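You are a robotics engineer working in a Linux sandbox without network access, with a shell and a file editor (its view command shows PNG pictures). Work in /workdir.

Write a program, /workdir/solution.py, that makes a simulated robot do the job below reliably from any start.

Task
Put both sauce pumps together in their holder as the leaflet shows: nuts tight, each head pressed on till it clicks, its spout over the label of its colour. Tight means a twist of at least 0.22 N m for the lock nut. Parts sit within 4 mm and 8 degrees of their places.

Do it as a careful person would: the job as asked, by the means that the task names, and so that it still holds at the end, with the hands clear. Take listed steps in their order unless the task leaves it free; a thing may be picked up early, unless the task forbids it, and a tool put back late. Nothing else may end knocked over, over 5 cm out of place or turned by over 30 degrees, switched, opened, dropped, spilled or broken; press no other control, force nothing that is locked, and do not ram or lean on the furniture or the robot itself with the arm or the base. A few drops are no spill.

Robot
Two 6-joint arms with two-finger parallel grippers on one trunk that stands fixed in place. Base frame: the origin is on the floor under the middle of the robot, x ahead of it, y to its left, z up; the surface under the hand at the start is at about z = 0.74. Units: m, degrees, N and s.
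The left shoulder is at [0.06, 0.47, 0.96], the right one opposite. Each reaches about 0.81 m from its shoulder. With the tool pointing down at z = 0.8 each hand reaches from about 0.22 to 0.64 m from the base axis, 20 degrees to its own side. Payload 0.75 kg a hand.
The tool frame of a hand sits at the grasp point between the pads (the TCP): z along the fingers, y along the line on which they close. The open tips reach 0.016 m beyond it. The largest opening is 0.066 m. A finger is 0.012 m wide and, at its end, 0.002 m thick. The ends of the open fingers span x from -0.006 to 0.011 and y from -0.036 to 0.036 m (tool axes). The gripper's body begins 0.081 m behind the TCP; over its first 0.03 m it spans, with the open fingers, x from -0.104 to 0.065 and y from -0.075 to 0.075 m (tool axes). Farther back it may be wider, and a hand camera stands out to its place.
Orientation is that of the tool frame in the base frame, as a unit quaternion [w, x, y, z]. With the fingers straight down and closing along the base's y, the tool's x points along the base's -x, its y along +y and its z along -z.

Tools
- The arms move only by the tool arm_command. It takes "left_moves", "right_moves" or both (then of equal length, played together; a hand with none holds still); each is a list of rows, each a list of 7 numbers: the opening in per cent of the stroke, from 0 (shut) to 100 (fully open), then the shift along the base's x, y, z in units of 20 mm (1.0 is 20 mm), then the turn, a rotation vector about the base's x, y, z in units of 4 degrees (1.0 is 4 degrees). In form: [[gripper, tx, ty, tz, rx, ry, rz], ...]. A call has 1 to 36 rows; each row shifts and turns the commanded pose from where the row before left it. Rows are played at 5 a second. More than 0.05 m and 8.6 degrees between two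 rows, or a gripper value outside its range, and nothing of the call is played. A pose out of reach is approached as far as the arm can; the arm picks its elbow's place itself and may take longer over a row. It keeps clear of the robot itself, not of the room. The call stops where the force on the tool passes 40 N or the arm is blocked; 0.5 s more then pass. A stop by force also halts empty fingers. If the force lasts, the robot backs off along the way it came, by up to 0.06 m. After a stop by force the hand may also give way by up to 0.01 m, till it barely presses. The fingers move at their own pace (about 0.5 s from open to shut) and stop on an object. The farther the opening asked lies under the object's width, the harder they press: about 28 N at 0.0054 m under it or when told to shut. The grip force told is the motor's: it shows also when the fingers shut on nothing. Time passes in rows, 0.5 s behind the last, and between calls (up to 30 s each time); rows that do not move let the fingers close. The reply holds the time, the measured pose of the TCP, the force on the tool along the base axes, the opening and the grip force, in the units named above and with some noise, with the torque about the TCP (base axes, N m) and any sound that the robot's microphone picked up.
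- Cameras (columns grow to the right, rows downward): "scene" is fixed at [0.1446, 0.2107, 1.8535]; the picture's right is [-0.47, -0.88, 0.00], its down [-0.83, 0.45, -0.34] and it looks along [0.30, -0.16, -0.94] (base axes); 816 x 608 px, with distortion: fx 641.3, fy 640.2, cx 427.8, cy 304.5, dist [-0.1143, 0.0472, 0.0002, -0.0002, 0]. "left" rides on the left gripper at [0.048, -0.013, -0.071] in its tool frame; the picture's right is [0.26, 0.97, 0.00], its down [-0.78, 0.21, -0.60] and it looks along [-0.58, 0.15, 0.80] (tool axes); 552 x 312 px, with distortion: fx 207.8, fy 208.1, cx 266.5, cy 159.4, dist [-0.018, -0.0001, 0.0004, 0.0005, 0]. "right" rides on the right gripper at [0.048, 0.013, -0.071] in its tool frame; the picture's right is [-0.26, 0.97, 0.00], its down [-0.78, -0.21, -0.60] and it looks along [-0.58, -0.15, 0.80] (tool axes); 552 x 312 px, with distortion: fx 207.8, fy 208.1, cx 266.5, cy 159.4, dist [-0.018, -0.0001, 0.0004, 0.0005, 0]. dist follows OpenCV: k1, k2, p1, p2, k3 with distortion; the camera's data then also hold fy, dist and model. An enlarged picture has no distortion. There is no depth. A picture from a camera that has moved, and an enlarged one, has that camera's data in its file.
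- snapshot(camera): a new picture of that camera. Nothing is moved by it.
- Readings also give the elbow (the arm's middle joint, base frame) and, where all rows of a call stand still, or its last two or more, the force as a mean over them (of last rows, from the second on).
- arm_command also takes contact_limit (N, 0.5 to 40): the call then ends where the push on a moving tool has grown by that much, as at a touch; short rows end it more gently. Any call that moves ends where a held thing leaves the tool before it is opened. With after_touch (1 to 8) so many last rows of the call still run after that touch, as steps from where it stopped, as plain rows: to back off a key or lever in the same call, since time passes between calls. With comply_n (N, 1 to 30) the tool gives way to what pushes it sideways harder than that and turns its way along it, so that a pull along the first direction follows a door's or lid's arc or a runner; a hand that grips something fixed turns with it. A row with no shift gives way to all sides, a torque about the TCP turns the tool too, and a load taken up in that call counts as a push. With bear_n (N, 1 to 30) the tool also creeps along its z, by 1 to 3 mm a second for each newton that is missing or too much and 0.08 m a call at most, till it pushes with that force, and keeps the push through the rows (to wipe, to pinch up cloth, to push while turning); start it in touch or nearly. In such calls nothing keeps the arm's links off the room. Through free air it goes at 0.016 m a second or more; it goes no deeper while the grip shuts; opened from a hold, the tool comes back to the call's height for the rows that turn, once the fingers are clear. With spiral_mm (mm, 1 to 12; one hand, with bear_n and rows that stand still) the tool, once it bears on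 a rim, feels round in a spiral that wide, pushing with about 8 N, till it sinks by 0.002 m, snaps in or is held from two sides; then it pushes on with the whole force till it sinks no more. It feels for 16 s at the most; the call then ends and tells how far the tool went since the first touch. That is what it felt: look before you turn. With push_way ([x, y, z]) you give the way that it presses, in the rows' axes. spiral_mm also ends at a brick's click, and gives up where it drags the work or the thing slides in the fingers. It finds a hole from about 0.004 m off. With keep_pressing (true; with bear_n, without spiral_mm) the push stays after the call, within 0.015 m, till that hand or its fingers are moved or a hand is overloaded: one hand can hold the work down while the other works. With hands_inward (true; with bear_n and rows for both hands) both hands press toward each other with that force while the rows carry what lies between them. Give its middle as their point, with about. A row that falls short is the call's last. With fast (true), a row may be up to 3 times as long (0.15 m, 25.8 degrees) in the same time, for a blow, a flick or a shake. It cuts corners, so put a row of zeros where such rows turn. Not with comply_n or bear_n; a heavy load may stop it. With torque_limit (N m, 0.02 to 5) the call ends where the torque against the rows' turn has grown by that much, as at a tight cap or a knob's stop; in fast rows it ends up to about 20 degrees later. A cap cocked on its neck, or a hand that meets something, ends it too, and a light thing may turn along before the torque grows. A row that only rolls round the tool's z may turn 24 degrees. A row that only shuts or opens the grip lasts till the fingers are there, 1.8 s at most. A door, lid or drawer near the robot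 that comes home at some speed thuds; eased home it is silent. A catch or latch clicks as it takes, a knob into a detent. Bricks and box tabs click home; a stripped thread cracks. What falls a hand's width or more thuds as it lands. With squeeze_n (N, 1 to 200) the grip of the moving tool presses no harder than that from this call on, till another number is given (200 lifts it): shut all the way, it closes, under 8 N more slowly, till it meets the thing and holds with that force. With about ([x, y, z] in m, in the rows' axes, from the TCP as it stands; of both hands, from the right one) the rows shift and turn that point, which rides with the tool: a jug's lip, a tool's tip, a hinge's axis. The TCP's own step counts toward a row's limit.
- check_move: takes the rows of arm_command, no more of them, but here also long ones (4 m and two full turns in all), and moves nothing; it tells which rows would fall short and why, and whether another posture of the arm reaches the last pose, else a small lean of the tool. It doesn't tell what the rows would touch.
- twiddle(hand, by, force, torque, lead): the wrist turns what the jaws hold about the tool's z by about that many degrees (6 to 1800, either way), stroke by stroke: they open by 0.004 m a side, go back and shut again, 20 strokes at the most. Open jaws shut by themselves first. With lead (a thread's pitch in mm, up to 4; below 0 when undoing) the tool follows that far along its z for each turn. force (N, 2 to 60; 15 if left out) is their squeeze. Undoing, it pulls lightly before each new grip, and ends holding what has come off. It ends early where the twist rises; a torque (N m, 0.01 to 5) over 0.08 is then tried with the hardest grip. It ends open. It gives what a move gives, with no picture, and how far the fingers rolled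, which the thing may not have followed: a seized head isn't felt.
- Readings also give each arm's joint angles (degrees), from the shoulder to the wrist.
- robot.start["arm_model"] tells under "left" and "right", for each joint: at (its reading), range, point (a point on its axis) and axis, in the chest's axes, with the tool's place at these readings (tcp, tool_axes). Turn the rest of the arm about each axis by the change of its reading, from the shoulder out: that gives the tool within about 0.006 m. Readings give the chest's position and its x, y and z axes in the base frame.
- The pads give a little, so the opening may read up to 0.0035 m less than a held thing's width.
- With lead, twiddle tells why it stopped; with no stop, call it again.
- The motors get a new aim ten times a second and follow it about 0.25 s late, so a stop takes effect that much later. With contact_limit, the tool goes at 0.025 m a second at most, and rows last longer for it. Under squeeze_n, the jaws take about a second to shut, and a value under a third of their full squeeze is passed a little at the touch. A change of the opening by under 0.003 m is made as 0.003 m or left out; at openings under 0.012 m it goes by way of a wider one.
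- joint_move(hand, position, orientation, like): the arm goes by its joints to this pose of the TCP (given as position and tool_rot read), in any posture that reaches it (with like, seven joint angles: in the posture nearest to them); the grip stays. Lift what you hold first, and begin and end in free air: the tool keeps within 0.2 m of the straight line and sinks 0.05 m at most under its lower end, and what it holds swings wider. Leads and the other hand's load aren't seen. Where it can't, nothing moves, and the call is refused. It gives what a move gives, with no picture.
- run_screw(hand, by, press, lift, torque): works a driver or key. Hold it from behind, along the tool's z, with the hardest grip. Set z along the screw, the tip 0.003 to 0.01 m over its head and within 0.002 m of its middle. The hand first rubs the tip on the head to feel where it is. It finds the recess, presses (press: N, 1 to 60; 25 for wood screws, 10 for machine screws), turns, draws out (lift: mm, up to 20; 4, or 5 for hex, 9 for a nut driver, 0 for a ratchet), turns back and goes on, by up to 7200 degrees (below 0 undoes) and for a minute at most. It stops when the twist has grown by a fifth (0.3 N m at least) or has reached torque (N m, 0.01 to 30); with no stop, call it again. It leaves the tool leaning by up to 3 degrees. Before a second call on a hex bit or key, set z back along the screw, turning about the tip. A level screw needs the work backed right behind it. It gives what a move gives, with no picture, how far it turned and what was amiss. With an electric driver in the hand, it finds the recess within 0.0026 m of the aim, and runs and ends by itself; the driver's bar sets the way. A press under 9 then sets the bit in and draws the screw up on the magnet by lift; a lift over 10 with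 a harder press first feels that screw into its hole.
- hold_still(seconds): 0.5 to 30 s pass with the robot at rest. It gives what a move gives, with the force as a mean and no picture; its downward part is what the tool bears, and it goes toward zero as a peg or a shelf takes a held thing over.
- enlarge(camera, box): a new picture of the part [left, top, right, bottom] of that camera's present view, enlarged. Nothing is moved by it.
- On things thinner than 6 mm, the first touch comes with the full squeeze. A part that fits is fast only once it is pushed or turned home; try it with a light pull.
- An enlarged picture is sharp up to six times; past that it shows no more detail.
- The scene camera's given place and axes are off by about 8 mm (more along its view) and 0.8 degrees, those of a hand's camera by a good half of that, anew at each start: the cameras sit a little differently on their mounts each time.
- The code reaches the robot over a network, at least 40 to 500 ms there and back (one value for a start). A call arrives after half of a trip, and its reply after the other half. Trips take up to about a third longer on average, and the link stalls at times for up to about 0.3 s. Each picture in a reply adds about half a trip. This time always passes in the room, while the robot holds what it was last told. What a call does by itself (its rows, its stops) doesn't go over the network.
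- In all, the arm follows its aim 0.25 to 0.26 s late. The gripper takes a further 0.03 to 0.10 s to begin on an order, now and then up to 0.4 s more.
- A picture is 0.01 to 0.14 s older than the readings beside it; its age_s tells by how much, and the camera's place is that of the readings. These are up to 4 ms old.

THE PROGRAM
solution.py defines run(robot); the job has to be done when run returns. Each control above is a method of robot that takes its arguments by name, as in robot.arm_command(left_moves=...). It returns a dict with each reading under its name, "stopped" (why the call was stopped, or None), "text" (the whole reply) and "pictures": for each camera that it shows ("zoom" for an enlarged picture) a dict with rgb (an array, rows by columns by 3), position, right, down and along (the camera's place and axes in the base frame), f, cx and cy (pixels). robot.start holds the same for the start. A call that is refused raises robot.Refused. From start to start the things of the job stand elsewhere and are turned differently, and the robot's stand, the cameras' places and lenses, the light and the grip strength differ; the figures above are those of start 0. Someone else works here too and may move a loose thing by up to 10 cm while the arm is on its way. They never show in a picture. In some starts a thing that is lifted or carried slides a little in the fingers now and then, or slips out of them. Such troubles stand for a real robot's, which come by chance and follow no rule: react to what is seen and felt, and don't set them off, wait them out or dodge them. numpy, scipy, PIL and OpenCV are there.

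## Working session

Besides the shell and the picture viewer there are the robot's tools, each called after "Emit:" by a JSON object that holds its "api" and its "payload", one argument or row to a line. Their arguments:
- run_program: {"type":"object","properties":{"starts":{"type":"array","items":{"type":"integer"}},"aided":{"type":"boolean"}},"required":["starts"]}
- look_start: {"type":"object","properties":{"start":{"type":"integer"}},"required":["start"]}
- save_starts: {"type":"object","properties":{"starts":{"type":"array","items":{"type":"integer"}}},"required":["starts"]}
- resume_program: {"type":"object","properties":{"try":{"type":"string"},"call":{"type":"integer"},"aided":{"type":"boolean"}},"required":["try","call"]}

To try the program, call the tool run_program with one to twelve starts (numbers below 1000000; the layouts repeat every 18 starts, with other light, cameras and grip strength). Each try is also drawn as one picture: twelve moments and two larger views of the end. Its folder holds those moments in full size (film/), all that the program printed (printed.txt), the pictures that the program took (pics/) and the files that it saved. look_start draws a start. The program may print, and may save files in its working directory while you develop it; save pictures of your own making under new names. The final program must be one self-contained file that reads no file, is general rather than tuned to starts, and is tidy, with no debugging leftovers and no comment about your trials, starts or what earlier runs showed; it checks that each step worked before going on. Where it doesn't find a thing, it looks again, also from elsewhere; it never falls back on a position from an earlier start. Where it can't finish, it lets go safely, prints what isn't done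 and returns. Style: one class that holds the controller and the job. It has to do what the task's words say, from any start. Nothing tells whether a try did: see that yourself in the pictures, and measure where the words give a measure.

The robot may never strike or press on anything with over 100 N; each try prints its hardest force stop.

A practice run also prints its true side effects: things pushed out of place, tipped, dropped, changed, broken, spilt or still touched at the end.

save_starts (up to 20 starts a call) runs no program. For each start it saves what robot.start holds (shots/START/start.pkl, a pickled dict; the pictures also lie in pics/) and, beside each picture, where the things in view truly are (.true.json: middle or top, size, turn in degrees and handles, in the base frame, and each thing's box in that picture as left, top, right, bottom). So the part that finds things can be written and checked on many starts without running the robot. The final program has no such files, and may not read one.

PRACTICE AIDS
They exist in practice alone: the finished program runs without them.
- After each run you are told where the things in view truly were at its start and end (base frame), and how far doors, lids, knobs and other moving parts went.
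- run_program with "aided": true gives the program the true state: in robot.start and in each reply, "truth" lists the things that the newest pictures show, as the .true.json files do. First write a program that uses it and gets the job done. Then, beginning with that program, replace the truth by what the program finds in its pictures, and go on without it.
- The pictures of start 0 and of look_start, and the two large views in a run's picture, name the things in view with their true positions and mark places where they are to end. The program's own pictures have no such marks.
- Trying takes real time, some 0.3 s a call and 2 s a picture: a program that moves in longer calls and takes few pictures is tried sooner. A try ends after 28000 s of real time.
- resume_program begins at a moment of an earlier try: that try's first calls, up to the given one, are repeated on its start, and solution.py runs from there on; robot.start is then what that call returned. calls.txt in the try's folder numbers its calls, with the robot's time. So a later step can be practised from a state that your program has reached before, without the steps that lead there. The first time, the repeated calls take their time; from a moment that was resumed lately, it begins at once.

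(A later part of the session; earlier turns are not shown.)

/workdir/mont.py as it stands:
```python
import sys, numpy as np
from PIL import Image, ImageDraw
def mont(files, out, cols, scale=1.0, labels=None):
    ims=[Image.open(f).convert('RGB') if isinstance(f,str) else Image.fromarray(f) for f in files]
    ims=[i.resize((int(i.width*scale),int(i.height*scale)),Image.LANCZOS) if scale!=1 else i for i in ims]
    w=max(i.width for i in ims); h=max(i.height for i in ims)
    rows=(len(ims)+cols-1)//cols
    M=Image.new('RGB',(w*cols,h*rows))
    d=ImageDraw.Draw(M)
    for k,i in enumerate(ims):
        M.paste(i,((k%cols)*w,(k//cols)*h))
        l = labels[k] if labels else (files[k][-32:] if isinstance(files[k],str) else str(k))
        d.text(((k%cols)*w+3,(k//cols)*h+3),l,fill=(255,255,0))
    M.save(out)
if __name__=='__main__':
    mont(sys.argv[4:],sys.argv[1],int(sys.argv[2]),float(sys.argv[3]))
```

```bash
cd /workdir; cat $(ls -d runs/* | tail -1)/printed.txt | cut -c1-170
```

```text
2.3 [ 100.  100. -140.] 8 0 err [-4.3 -3.4 -2.2] rot [-0.7  1.   0.2] F [-4.0, -3.2, -0.5] [40.7, 30.0, 0.0, 67.2, 0.1, 84.1, 40.5] None
3.4 [0. 0. 0.] 1 0 err [-3.9 -2.8 -1.9] rot [-0.7  0.9  0.2] F [-2.9, -2.8, 0.3] [40.8, 30.0, 0.0, 67.0, 0.1, 84.1, 40.5] None
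4.4 [0. 0. 0.] 1 0 err [-3.7 -2.7 -1.8] rot [-0.6  0.9  0.2] F [-3.2, -2.2, -1.3] [40.8, 30.1, 0.0, 67.0, 0.1, 84.0, 40.5] None
5.5 [0. 0. 0.] 1 0 err [-3.5 -2.4 -1.8] rot [-0.6  0.8  0.2] F [-3.3, -1.8, -0.4] [40.8, 30.1, 0.0, 67.0, 0.1, 84.0, 40.5] None
6.5 [0. 0. 0.] 1 0 err [-3.4 -2.3 -1.8] rot [-0.6  0.8  0.2] F [-2.8, -1.6, -0.1] [40.8, 30.1, 0.0, 66.9, 0.1, 84.0, 40.5] None
9.3 [0. 0. 0.] 10 0 err [-2.9 -2.2 -2.1] rot [-0.6  0.7  0.2] F [-2.3, -2.0, -0.1] [40.8, 30.1, 0.0, 66.9, 0.1, 84.0, 40.5] None
14.1 [0. 0. 0.] 20 0 err [-2.7 -1.9 -2.2] rot [-0.5  0.7  0.2] F [-1.4, -1.9, -0.2] [40.8, 30.2, 0.0, 66.8, 0.1, 83.9, 40.5] None
15.1 [1. 0. 0.] 1 0 err [-3.6 -1.8 -2.2] rot [-0.5  0.7  0.2] F [-3.1, -2.1, -0.4] [40.8, 30.2, 0.0, 66.8, 0.1, 83.9, 40.5] None
16.2 [1. 0. 0.] 1 0 err [-4.2 -1.3 -1.7] rot [-0.5  0.6  0.2] F [-4.3, -3.5, -1.0] [40.8, 30.3, 0.0, 66.6, 0.1, 84.0, 40.5] None
17.3 [1. 0. 0.] 1 0 err [-3.5 -1.  -1.5] rot [-0.5  0.6  0.1] F [-4.2, -3.8, -1.2] [40.7, 30.6, 0.0, 66.0, 0.1, 84.2, 40.5] None
18.3 [1. 0. 0.] 1 0 err [-4.  -0.6 -1.4] rot [-0.5  0.6  0.2] F [-3.9, -3.3, -0.9] [40.6, 30.7, 0.0, 65.8, 0.1, 84.3, 40.4] None
19.3 [1. 0. 0.] 1 0 err [-3.8 -1.8 -1.5] rot [-0.5  0.6  0.1] F [-4.2, -4.1, -0.6] [40.5, 30.7, 0.0, 65.7, 0.1, 84.4, 40.3] None
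20.3 [1. 0. 0.] 1 0 err [-3.8 -1.6 -2.1] rot [-0.5  0.6  0.2] F [-4.4, -4.1, -1.4] [40.4, 31.0, 0.0, 65.4, 0.1, 84.4, 40.1] None
21.3 [1. 0. 0.] 1 0 err [-3.8 -1.4 -2. ] rot [-0.5  0.7  0.2] F [-4.1, -3.4, -1.2] [40.3, 31.2, 0.0, 65.0, 0.1, 84.6, 40.1] None
22.4 [1. 0. 0.] 1 0 err [-4.2 -0.9 -2.1] rot [-0.5  0.7  0.2] F [-4.7, -3.3, -1.2] [40.3, 31.4, 0.0, 64.7, 0.1, 84.8, 40.1] None
23.4 [-1.  0.  0.] 1 0 err [-2.9 -0.7 -2. ] rot [-0.5  0.7  0.2] F [-1.6, -1.6, -1.7] [40.3, 31.5, 0.0, 64.5, 0.1, 84.8, 40.1] None
24.4 [-1.  0.  0.] 1 0 err [-1.9 -0.7 -2. ] rot [-0.5  0.7  0.2] F [-1.1, -0.5, 0.5] [40.3, 31.5, 0.0, 64.5, 0.1, 84.8, 40.1] None
25.5 [-1.  0.  0.] 1 0 err [-1.  -0.8 -2.4] rot [-0.6  0.7  0.2] F [3.1, 1.8, 0.7] [40.3, 31.5, 0.0, 64.6, 0.1, 84.8, 40.1] None
26.6 [-1.  0.  0.] 1 0 err [-0.8 -1.9 -4.6] rot [-0.8  0.9  0.2] F [3.2, 2.6, 0.5] [40.3, 31.5, 0.0, 65.0, 0.1, 84.7, 40.1] None
27.6 [-1.  0.  0.] 1 0 err [-0.2 -2.1 -5.8] rot [-0.8  1.   0.2] F [3.3, 2.6, 1.5] [40.3, 31.5, 0.0, 65.3, 0.1, 84.6, 40.1] None
28.6 [-1.  0.  0.] 1 0 err [-0.9 -1.7 -7.9] rot [-0.9  1.1  0.2] F [4.8, 3.4, 0.2] [40.5, 31.5, 0.0, 65.7, 0.1, 84.4, 40.2] None
29.6 [-1.  0.  0.] 1 0 err [-0.6 -2.1 -9.1] rot [-1.1  1.3  0.2] F [5.2, 3.7, 0.8] [40.5, 31.5, 0.0, 66.0, 0.1, 84.2, 40.2] None
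30.7 [-1.  0.  0.] 1 0 err [ -0.5  -2.7 -10.8] rot [-1.1  1.4  0.2] F [4.6, 3.5, 0.9] [40.5, 31.5, 0.0, 66.3, 0.1, 84.1, 40.3] None
31.7 [0. 1. 0.] 1 0 err [ -1.2  -2.8 -10.5] rot [-1.1  1.4  0.2] F [1.8, -0.2, -0.8] [40.7, 31.4, 0.0, 66.3, 0.1, 84.1, 40.4] None
32.7 [0. 1. 0.] 1 0 err [ -1.3  -3.7 -10.2] rot [-1.1  1.4  0.2] F [-0.7, -0.6, -1.0] [40.7, 31.4, 0.0, 66.3, 0.1, 84.0, 40.5] None
33.7 [0. 1. 0.] 1 0 err [-1.  -3.5 -8.7] rot [-1.   1.1  0.2] F [-0.6, -2.2, -1.5] [40.8, 31.4, 0.0, 66.0, 0.1, 84.1, 40.5] None
34.7 [0. 1. 0.] 1 0 err [-0.5 -3.3 -5.9] rot [-0.8  1.   0.2] F [-3.5, -2.7, -1.5] [40.8, 31.4, 0.0, 65.5, 0.1, 84.4, 40.6] None
35.8 [0. 1. 0.] 1 0 err [-1.3 -3.2 -5.7] rot [-0.8  1.   0.2] F [-2.4, -3.2, -0.7] [41.0, 31.4, 0.0, 65.5, 0.1, 84.4, 40.7] None
36.8 [0. 1. 0.] 1 0 err [-1.2 -4.1 -5.5] rot [-0.8  0.9  0.2] F [-3.1, -1.9, -0.8] [41.0, 31.4, 0.0, 65.4, 0.1, 84.4, 40.8] None
37.9 [0. 1. 0.] 1 0 err [-0.6 -3.9 -3.6] rot [-0.6  0.7  0.1] F [-2.7, -2.3, 0.0] [41.1, 31.4, 0.0, 65.0, 0.1, 84.5, 40.9] None
38.9 [0. 1. 0.] 1 0 err [-0.6 -4.1 -2.6] rot [-0.5  0.7  0.2] F [-4.3, -4.1, -1.5] [41.1, 31.4, 0.0, 64.8, 0.1, 84.6, 40.9] None
39.9 [ 0. -1.  0.] 1 0 err [-0.5 -2.9 -2.5] rot [-0.5  0.6  0.2] F [-3.8, -3.4, -1.0] [41.1, 31.4, 0.0, 64.8, 0.1, 84.7, 40.9] None
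40.9 [ 0. -1.  0.] 1 0 err [-0.4 -1.9 -2.4] rot [-0.5  0.6  0.2] F [-0.4, -0.7, -0.6] [41.1, 31.4, 0.0, 64.7, 0.1, 84.7, 40.9] None
41.9 [ 0. -1.  0.] 1 0 err [-0.5 -0.9 -2.5] rot [-0.5  0.6  0.2] F [0.1, -0.2, 0.7] [41.1, 31.5, 0.0, 64.8, 0.1, 84.7, 40.9] None
42.9 [ 0. -1.  0.] 1 0 err [-0.8 -0.2 -3.1] rot [-0.6  0.7  0.2] F [3.0, 1.8, 1.5] [41.1, 31.5, 0.0, 64.9, 0.1, 84.7, 40.9] None
44.0 [ 0. -1.  0.] 1 0 err [-1.4  0.4 -4.7] rot [-0.7  0.9  0.2] F [2.5, 3.0, 1.4] [41.1, 31.5, 0.0, 65.2, 0.1, 84.5, 40.9] None
45.0 [ 0. -1.  0.] 1 0 err [-1.5  0.7 -5.2] rot [-0.8  0.9  0.1] F [3.1, 2.8, 1.0] [41.0, 31.5, 0.0, 65.3, 0.1, 84.5, 40.9] None
46.0 [ 0. -1.  0.] 1 0 err [-1.2  0.8 -6.8] rot [-0.8  1.   0.1] F [2.9, 3.0, 1.0] [41.0, 31.4, 0.0, 65.6, 0.0, 84.3, 40.8] None
47.0 [ 0. -1.  0.] 1 0 err [-1.8  0.8 -8. ] rot [-1.   1.1  0.1] F [3.4, 3.5, 0.2] [40.9, 31.4, 0.0, 65.8, 0.0, 84.3, 40.7] None
48.0 [ 0.  0. -1.] 1 0 err [-1.7  0.  -8.7] rot [-1.   1.3  0.1] F [3.7, 3.4, 0.1] [40.9, 31.4, 0.0, 66.2, 0.0, 84.0, 40.7] None
49.1 [ 0.  0. -1.] 1 0 err [-1.4  0.2 -8. ] rot [-0.9  1.1  0.1] F [3.2, 2.5, 1.0] [40.9, 31.4, 0.0, 66.3, 0.0, 83.8, 40.7] None
50.1 [ 0.  0. -1.] 1 0 err [-1.9  0.  -8.1] rot [-0.9  1.1  0.1] F [3.9, 4.0, 0.8] [40.9, 31.4, 0.0, 66.5, 0.0, 83.6, 40.7] None
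51.1 [ 0.  0. -1.] 1 0 err [-1.9 -0.1 -7.1] rot [-0.9  1.1  0.1] F [3.5, 2.6, 1.0] [40.9, 31.4, 0.0, 66.6, 0.0, 83.6, 40.7] None
52.1 [ 0.  0. -1.] 1 0 err [-1.8  0.  -6.6] rot [-0.9  1.1  0.1] F [3.5, 2.6, 2.3] [40.9, 31.3, 0.0, 66.7, 0.0, 83.4, 40.7] None
53.1 [ 0.  0. -1.] 1 0 err [-1.6  0.1 -6.1] rot [-0.8  1.   0.1] F [4.0, 2.9, 1.5] [40.9, 31.3, 0.0, 66.8, 0.0, 83.1, 40.7] None
54.2 [ 0.  0. -1.] 1 0 err [-1.6  0.1 -5.9] rot [-0.8  1.   0.1] F [4.5, 2.9, 0.1] [40.9, 31.3, 0.0, 67.0, 0.0, 83.0, 40.7] None
55.2 [ 0.  0. -1.] 1 0 err [-1.4  0.1 -5.5] rot [-0.8  1.   0.1] F [2.5, 2.9, 1.0] [40.9, 31.3, 0.0, 67.1, 0.0, 82.8, 40.7] None
56.2 [0. 0. 1.] 1 0 err [-1.4  0.1 -6.6] rot [-0.8  1.   0.1] F [3.2, 2.5, 0.5] [40.9, 31.3, 0.0, 67.2, 0.0, 82.8, 40.7] None
57.3 [0. 0. 1.] 1 0 err [-1.5  0.  -7.6] rot [-0.8  1.   0.1] F [1.9, 1.4, 1.0] [40.8, 31.3, 0.0, 67.2, 0.0, 82.8, 40.7] None
58.3 [0. 0. 1.] 1 0 err [-1.6 -0.2 -8.6] rot [-0.8  1.   0.1] F [-0.1, 0.9, -1.3] [40.8, 31.3, 0.0, 67.2, 0.0, 82.9, 40.6] None
59.3 [0. 0. 1.] 1 0 err [-2.6 -0.7 -9.5] rot [-1.   1.3  0.1] F [-0.7, -0.7, -1.5] [40.8, 31.3, 0.0, 67.2, 0.0, 83.1, 40.6] None
60.3 [0. 0. 1.] 1 0 err [ -2.9  -1.  -10.2] rot [-1.1  1.3  0.1] F [0.0, -0.1, -1.1] [40.8, 31.2, 0.0, 67.2, 0.0, 83.3, 40.6] None
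61.3 [0. 0. 1.] 1 0 err [ -2.9  -1.4 -10.1] rot [-1.1  1.3  0.1] F [-1.6, -1.3, -2.2] [40.8, 31.2, 0.0, 67.0, 0.0, 83.6, 40.6] None
62.3 [0. 0. 1.] 1 0 err [ -2.8  -1.3 -10.7] rot [-1.1  1.3  0.1] F [-0.7, 0.1, -1.0] [40.8, 31.2, 0.0, 67.0, 0.0, 83.6, 40.6] None
63.3 [0. 0. 1.] 1 0 err [ -2.9  -1.6 -11.2] rot [-1.3  1.4  0.1] F [-0.8, -0.8, -1.3] [40.8, 31.2, 0.0, 66.9, 0.0, 83.8, 40.6] None
65.0 [ 0.  0. 20.] 4 0 err [ -2.   -0.9 -13.2] rot [-1.3  1.5  0.1] F [0.1, -1.1, -1.5] [40.8, 31.2, 0.0, 63.5, 0.0, 87.4, 40.6] None
66.8 [0. 0. 0.] 5 0 err [ -1.8  -1.  -12.4] rot [-1.3  1.5  0.1] F [-0.2, -0.5, -1.5] [40.8, 31.1, 0.0, 63.4, 0.0, 87.5, 40.6] None
68.4 [  0.   0. -20.] 4 0 err [-0.5  0.4 -4.7] rot [-0.7  0.8  0.1] F [2.6, 2.6, 1.1] [40.8, 31.1, 0.0, 65.8, 0.0, 84.2, 40.6] None
70.3 [0. 0. 0.] 5 0 err [-0.6  0.2 -5. ] rot [-0.7  0.8  0.1] F [3.6, 0.9, 0.9] [40.8, 31.1, 0.0, 65.8, 0.0, 84.2, 40.6] None
72.0 [20.  0.  0.] 4 0 err [-3.1 -1.1 -2.3] rot [-0.5  0.6  0.1] F [-4.5, -3.5, -1.4] [39.4, 33.8, 0.0, 60.7, 0.0, 86.3, 39.2] None
73.8 [0. 0. 0.] 5 0 err [-2.4 -0.8 -2.4] rot [-0.5  0.6  0.1] F [-5.0, -3.6, -0.8] [39.4, 34.0, 0.0, 60.4, 0.0, 86.4, 39.2] None
75.4 [-20.   0.   0.] 4 0 err [  0.1  -2.1 -11.7] rot [-1.3  1.5  0.2] F [5.6, 3.9, -0.2] [40.6, 31.8, 0.0, 66.0, 0.0, 84.2, 40.3] None
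77.2 [0. 0. 0.] 5 0 err [ -0.1  -2.2 -11.7] rot [-1.3  1.5  0.2] F [4.9, 3.5, 1.1] [40.6, 31.7, 0.0, 66.1, 0.0, 84.2, 40.3] None
78.9 [ 0. 20.  0.] 4 0 err [-2.2 -3.  -2.2] rot [-0.5  0.6  0.3] F [-4.6, -3.9, -1.2] [42.3, 33.1, 0.0, 61.8, 0.0, 85.9, 42.0] None
80.8 [0. 0. 0.] 5 0 err [-1.8 -2.3 -2.2] rot [-0.5  0.6  0.2] F [-4.4, -3.7, -1.1] [42.4, 33.3, 0.0, 61.6, 0.0, 85.9, 42.1] None
82.4 [  0. -20.   0.] 4 0 err [ -1.9   0.9 -11.6] rot [-1.3  1.5  0.1] F [4.8, 5.0, 0.4] [41.0, 31.9, 0.0, 65.9, 0.0, 84.3, 40.8] None
84.2 [0. 0. 0.] 5 0 err [ -2.    0.7 -11.5] rot [-1.3  1.5  0.1] F [4.4, 3.7, -0.2] [40.9, 31.8, 0.0, 65.9, 0.0, 84.2, 40.8] None
85.8 [  0. 150.   0.] 4 0 err [ -2.1 -47.3  -6.7] rot [-1.   0.8  0.3] F [-2.1, -3.5, -0.8] [48.7, 58.6, 0.0, 15.5, 0.0, 107.2, 48.4] None
87.7 [0. 0. 0.] 5 0 err [ -1.7 -46.7  -4.4] rot [-0.6  0.5  0.3] F [-1.1, -2.4, 1.0] [48.7, 58.7, 0.0, 14.8, 0.0, 107.4, 48.4] None
88.7 [ 0.  0. 50.] 4 0 err [ -1.7 -46.7 -54.4] rot [-0.6  0.5  0.3] F [-1.0, -1.8, 0.4] [48.7, 59.0, 0.0, 14.1, 0.0, 107.8, 48.4] None
90.5 [0. 0. 0.] 5 0 err [ -1.7 -46.7 -54.4] rot [-0.7  0.5  0.3] F [0.1, 0.1, 0.4] [48.7, 59.0, 0.0, 14.0, 0.0, 107.8, 48.4] None
92.2 [  0.   0. -50.] 4 0 err [ -3.5 -48.4 -67.4] rot [-1.8  1.5  0.3] F [6.0, 7.0, 0.3] [48.7, 53.9, 0.0, 36.3, 0.0, 92.1, 48.4] None
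94.0 [0. 0. 0.] 5 0 err [ -3.7 -48.6 -67.6] rot [-1.7  1.5  0.3] F [5.0, 5.6, -1.3] [48.7, 53.7, 0.0, 36.7, 0.0, 91.9, 48.4] None
```

```bash
cd /workdir
cat > lib0.py <<'EOF'
import numpy as np, pickle, time, os, sys
from scipy.spatial.transform import Rotation as Rot
np.set_printoptions(precision=4,suppress=True,linewidth=200)
SH={'left':np.array([.06,.47,.96]),'right':np.array([.06,-.47,.96])}
def quatR(q): return Rot.from_quat([q[1],q[2],q[3],q[0]]).as_matrix()
def toolR(yaw,tilt,roll=0):
    return (Rot.from_euler('z',yaw,degrees=True)*Rot.from_euler('y',180-tilt,degrees=True)*Rot.from_euler('z',roll,degrees=True)).as_matrix()
def radial(h,p): return np.degrees(np.arctan2(p[1]-SH[h][1],p[0]-SH[h][0]))
class Dev:
    def __init__(s,robot):
        s.robot=robot; s.r=robot.start; s.log=open('log.txt','w'); s.data=[]
        s.cmd={h:[np.array(s.r[h+'_position']),quatR(s.r[h+'_tool_rot'])] for h in SH}
        s.grip={h:s.r[h+'_grip_width']/.066*100 for h in SH}
        s.grip={h:min(100,v) for h,v in s.grip.items()}
    def p(s,*a): print(*a,file=s.log,flush=True)
    def go(s,h,p=None,R=None,grip=None,step=.03,pad=0,**kw):
        p0,R0=s.cmd[h]; p=p0 if p is None else np.array(p,float); R=R0 if R is None else R
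        if grip is not None: s.grip[h]=grip
        w=Rot.from_matrix(R@R0.T).as_rotvec(degrees=True); d=p-p0
        n=int(max(1,np.ceil(np.linalg.norm(d)/step),np.ceil(np.linalg.norm(w)/7)))
        rows=[[float(s.grip[h]),*map(float,d/n/.02),*map(float,w/n/4)]]*n+[[float(s.grip[h]),0,0,0,0,0,0]]*pad
        while rows:
            s.r=s.robot.arm_command(**{h+'_moves':rows[:36]},**kw); rows=rows[36:]
        s.cmd[h]=[p,R]
        s.p('go',h,p,'->',s.r[h+'_position'],s.r[h+'_force'],s.r[h+'_joint angles'],s.r[h+'_grip_width'],s.r[h+'_finger_force'],s.r['stopped'])
        return s.r
    def pic(s,cam,box=None,tag=''):
        r=s.robot.enlarge(camera=cam,box=[int(b) for b in box]) if box is not None else s.robot.snapshot(camera=cam)
        p=list(r['pictures'].values())[0]
        s.data.append(dict(cam=cam,pic=p,r={k:v for k,v in s.r.items() if k not in('pictures','text')},cmd={h:[c[0].copy(),c[1].copy()] for h,c in s.cmd.items()},tag=tag,truth=r.get('truth')))
        return p
    def save(s): pickle.dump(s.data,open('data.pkl','wb'))
    def zoomat(s,cam,P,z=3,tag='',ref=None):
        c=ref or s.robot.start['pictures'][cam]
        if cam!='scene':
            R0=quatR(s.robot.start[cam+'_tool_rot']); p0=np.array(s.robot.start[cam+'_position'])
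            R=quatR(s.r[cam+'_tool_rot']); p=np.array(s.r[cam+'_position'])
            P=R0@R.T@(np.array(P)-p)+p0
        d=np.array(P)-c['position']; H,W=c['rgb'].shape[:2]
        u=c['cx']+c['f']*d@c['right']/(d@c['along']); v=c['cy']+c['f']*d@c['down']/(d@c['along'])
        w,h=W/z/2,H/z/2; u=np.clip(u,w,W-w); v=np.clip(v,h,H-h)
        return s.pic(cam,[u-w,v-h,u+w,v+h],tag)
EOF
cat > job.py <<'EOF'
def run(robot):
    d=Dev(robot)
    d.go('left',[.3,.55,1.05],toolR(0,0)); d.go('right',[.3,-.55,1.05],toolR(0,0))
    for P,z in [([.422,.013,.79],4),([.533,.255,.8],6),([.562,.402,.8],6),([.368,.261,.76],6),([.535,-.22,.81],6),([.55,-.37,.79],6),([.45,-.22,.77],6),([.45,-.34,.76],6),([.35,-.22,.75],6),([.34,-.33,.75],6),([.34,-.46,.75],6)]:
        d.zoomat('scene',P,z)
    h='right'
    d.go(h,[.33,-.22,1.0]); d.go(h,[.33,-.22,.85],pad=2)
    d.pic(h,[0,0,552,312]); d.zoomat(h,[.315,-.191,.752],4); d.zoomat(h,[.39,-.191,.752],4); d.zoomat(h,[.46,-.256,.775],3); d.zoomat(h,[.535,-.256,.81],2);d.zoomat(h,[.45,-.313,.76],3)
    d.go(h,[.36,-.36,.85],pad=2)
    d.pic(h,[0,0,552,312]); d.zoomat(h,[.37,-.32,.76],3); d.zoomat(h,[.45,-.38,.76],3); d.zoomat(h,[.535,-.326,.79],3);d.zoomat(h,[.572,-.416,.79],3)
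    d.go(h,[.47,-.42,.83],toolR(0,20),pad=2); d.pic(h,[0,0,552,312]); d.zoomat(h,[.572,-.416,.76],4)
    d.go(h,[.45,-.3,.96],toolR(0,0)); d.go(h,[.52,-.22,.94],pad=2); d.pic(h,[0,0,552,312]); d.zoomat(h,[.535,-.256,.86],3)
    d.go(h,[.3,-.45,1.05],toolR(0,0))
    h='left'
    d.go(h,[.33,.33,1.0]); d.go(h,[.3,.33,.86],pad=2); d.pic(h,[0,0,552,312]); d.zoomat(h,[.368,.261,.76],2); d.zoomat(h,[.388,.397,.76],2); d.zoomat(h,[.533,.255,.8],2)
    d.go(h,[.45,.3,1.0]); d.go(h,[.5,.26,.96],pad=2); d.pic(h,[0,0,552,312]); d.zoomat(h,[.533,.255,.8],2)
    d.go(h,[.33,.08,1.0],toolR(-45,0),pad=2); d.pic(h,[0,0,552,312]); d.zoomat(h,[.42,.013,.8],2)
    d.save()
EOF
cat lib0.py job.py > solution.py
```

```text
(no output)
```

Emit:
{"api": "run_program", "payload": {
  "starts": [0],
  "aided": true
}}

```text
start 0: the program ran to its end; ended at 52 s after 48 calls; force stops 0; side effects: none; picture: runs/006_start0/film.png
truly, at the start (base frame, m): sauce pump holder middle [0.422, 0.013, 0.787], turned 85.0 degrees; square sauce jar middle [0.562, 0.402, 0.8], turned 143.0 degrees; jar cover middle [0.388, 0.397, 0.76], turned -92.0 degrees; pump barrel middle [0.535, -0.191, 0.808], turned -90.0 degrees; pump plunger middle [0.535, -0.326, 0.795], turned -90.0 degrees; return spring middle [0.46, -0.191, 0.775], turned -90.0 degrees; valve ball middle [0.39, -0.191, 0.753], turned -90.0 degrees; portion collar middle [0.315, -0.191, 0.752], turned -90.0 degrees; square sauce jar middle [0.533, 0.255, 0.8], turned -92.0 degrees; jar cover middle [0.368, 0.261, 0.76], turned 179.0 degrees; pump barrel middle [0.535, -0.256, 0.808], turned -90.0 degrees; pump plunger middle [0.572, -0.416, 0.795], turned -75.0 degrees; return spring middle [0.46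, -0.256, 0.775], turned -90.0 degrees; valve ball middle [0.39, -0.256, 0.753], turned -90.0 degrees; portion collar middle [0.315, -0.256, 0.752], turned -90.0 degrees; lock nut middle [0.45, -0.313, 0.757], turned -90.0 degrees
truly, at the end (base frame, m): sauce pump holder middle [0.422, 0.013, 0.787], turned 85.0 degrees; square sauce jar middle [0.562, 0.402, 0.8], turned 143.0 degrees; jar cover middle [0.388, 0.397, 0.76], turned -92.0 degrees; pump barrel middle [0.535, -0.191, 0.808], turned -90.0 degrees; pump plunger middle [0.535, -0.326, 0.795], turned -90.0 degrees; return spring middle [0.46, -0.191, 0.775], turned -90.0 degrees; valve ball middle [0.39, -0.191, 0.753], turned -90.0 degrees; portion collar middle [0.315, -0.191, 0.752], turned -90.0 degrees; square sauce jar middle [0.533, 0.255, 0.8], turned -92.0 degrees; jar cover middle [0.368, 0.261, 0.76], turned 179.0 degrees; pump barrel middle [0.535, -0.256, 0.808], turned -90.0 degrees; pump plunger middle [0.572, -0.416, 0.795], turned -75.0 degrees; return spring middle [0.46, -0.256, 0.775], turned -90.0 degrees; valve ball middle [0.39, -0.256, 0.753], turned -90.0 degrees; portion collar middle [0.315, -0.256, 0.752], turned -90.0 degrees; lock nut middle [0.45, -0.313, 0.757], turned -90.0 degrees
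```

```bash
cd /workdir; R=$(ls -d runs/* | tail -1); echo $R; cat $R/log.txt | cut -c1-170; python3 - <<EOF
import pickle
from mont import mont
D=pickle.load(open('$R/data.pkl','rb'))
print(len(D), set(o['name'] for d in D for o in (d['truth'] or [])))
I=[d['pic']['rgb'] for d in D]
mont([I[k] for k in (0,1,3,4)],'v/a.png',2,1,labels='0 1 3 4'.split())
mont(I[11:23],'v/b.png',3,1,labels=[str(k) for k in range(11,23)])
mont(I[23:],'v/c.png',3,1,labels=[str(k) for k in range(23,40)])
EOF
```

```text
runs/006_start0
go left [0.3  0.55 1.05] -> [0.299, 0.5484, 1.0542] [-1.0, -0.7, -2.1] [-18.8, -20.1, 0.0, 111.7, 0.8, 88.8, -19.0] 0.066 0.1 None
go right [ 0.3  -0.55  1.05] -> [0.2988, -0.5521, 1.0554] [0.7, 0.0, 1.4] [-19.3, -20.1, 0.0, 111.5, 0.4, 88.7, -19.3] 0.066 0.0 None
go right [ 0.33 -0.22  1.  ] -> [0.3269, -0.2244, 0.9998] [-2.2, -2.5, 0.1] [42.6, 2.0, 0.0, 99.2, 0.1, 79.3, 42.4] 0.066 0.1 None
go right [ 0.33 -0.22  0.85] -> [0.3284, -0.221, 0.8549] [1.2, -0.4, 1.7] [42.8, 13.3, 0.0, 114.4, 0.1, 51.8, 42.7] 0.066 0.1 None
go right [ 0.36 -0.36  0.85] -> [0.3573, -0.3598, 0.8485] [3.8, 1.0, -1.4] [20.2, 7.3, 0.0, 125.0, 0.3, 48.3, 19.9] 0.066 0.0 None
go right [ 0.47 -0.42  0.83] -> [0.4632, -0.4208, 0.8308] [-2.0, -0.1, 0.1] [8.0, 14.4, 0.0, 121.9, -5.4, 24.3, 12.6] 0.066 0.0 None
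go right [ 0.45 -0.3   0.96] -> [0.4466, -0.3025, 0.9603] [-3.4, -1.3, 0.0] [23.4, 14.2, 0.0, 90.6, 0.0, 75.3, 23.3] 0.066 0.0 None
go right [ 0.52 -0.22  0.94] -> [0.5178, -0.2231, 0.9371] [-5.1, -2.8, -1.6] [28.4, 35.5, 0.0, 60.9, 0.0, 83.9, 28.3] 0.066 0.1 None
go right [ 0.3  -0.45  1.05] -> [0.303, -0.4502, 1.0513] [3.0, 1.1, 1.8] [4.5, -21.9, 0.0, 113.8, 0.2, 88.0, 4.6] 0.066 0.1 None
go left [0.33 0.33 1.  ] -> [0.3261, 0.3318, 1.003] [-2.3, 2.3, -0.6] [27.1, -9.8, 0.0, 112.0, 0.6, 78.1, 26.7] 0.066 0.0 None
go left [0.3  0.33 0.86] -> [0.301, 0.3295, 0.8668] [-0.8, 0.4, 1.5] [29.9, -2.0, 0.0, 132.7, 0.6, 48.7, 29.5] 0.066 0.1 None
go left [0.45 0.3  1.  ] -> [0.4493, 0.2967, 1.0017] [-3.3, 0.6, -1.1] [23.7, 13.5, 0.0, 83.4, 0.5, 83.0, 23.5] 0.066 0.0 None
go left [0.5  0.26 0.96] -> [0.5003, 0.2599, 0.9621] [-4.3, 2.1, -1.7] [25.3, 27.3, 0.0, 69.9, 0.5, 82.9, 25.0] 0.066 0.0 None
go left [0.33 0.08 1.  ] -> [0.3296, 0.0801, 1.0025] [-0.5, 1.1, 0.7] [54.9, 23.4, 0.0, 68.4, 1.0, 88.1, 9.8] 0.066 0.0 None
34 {'return spring', 'lock nut', 'valve ball', 'pump barrel', 'jar cover', 'portion collar', 'pump plunger', 'square sauce jar', 'sauce pump holder'}
```

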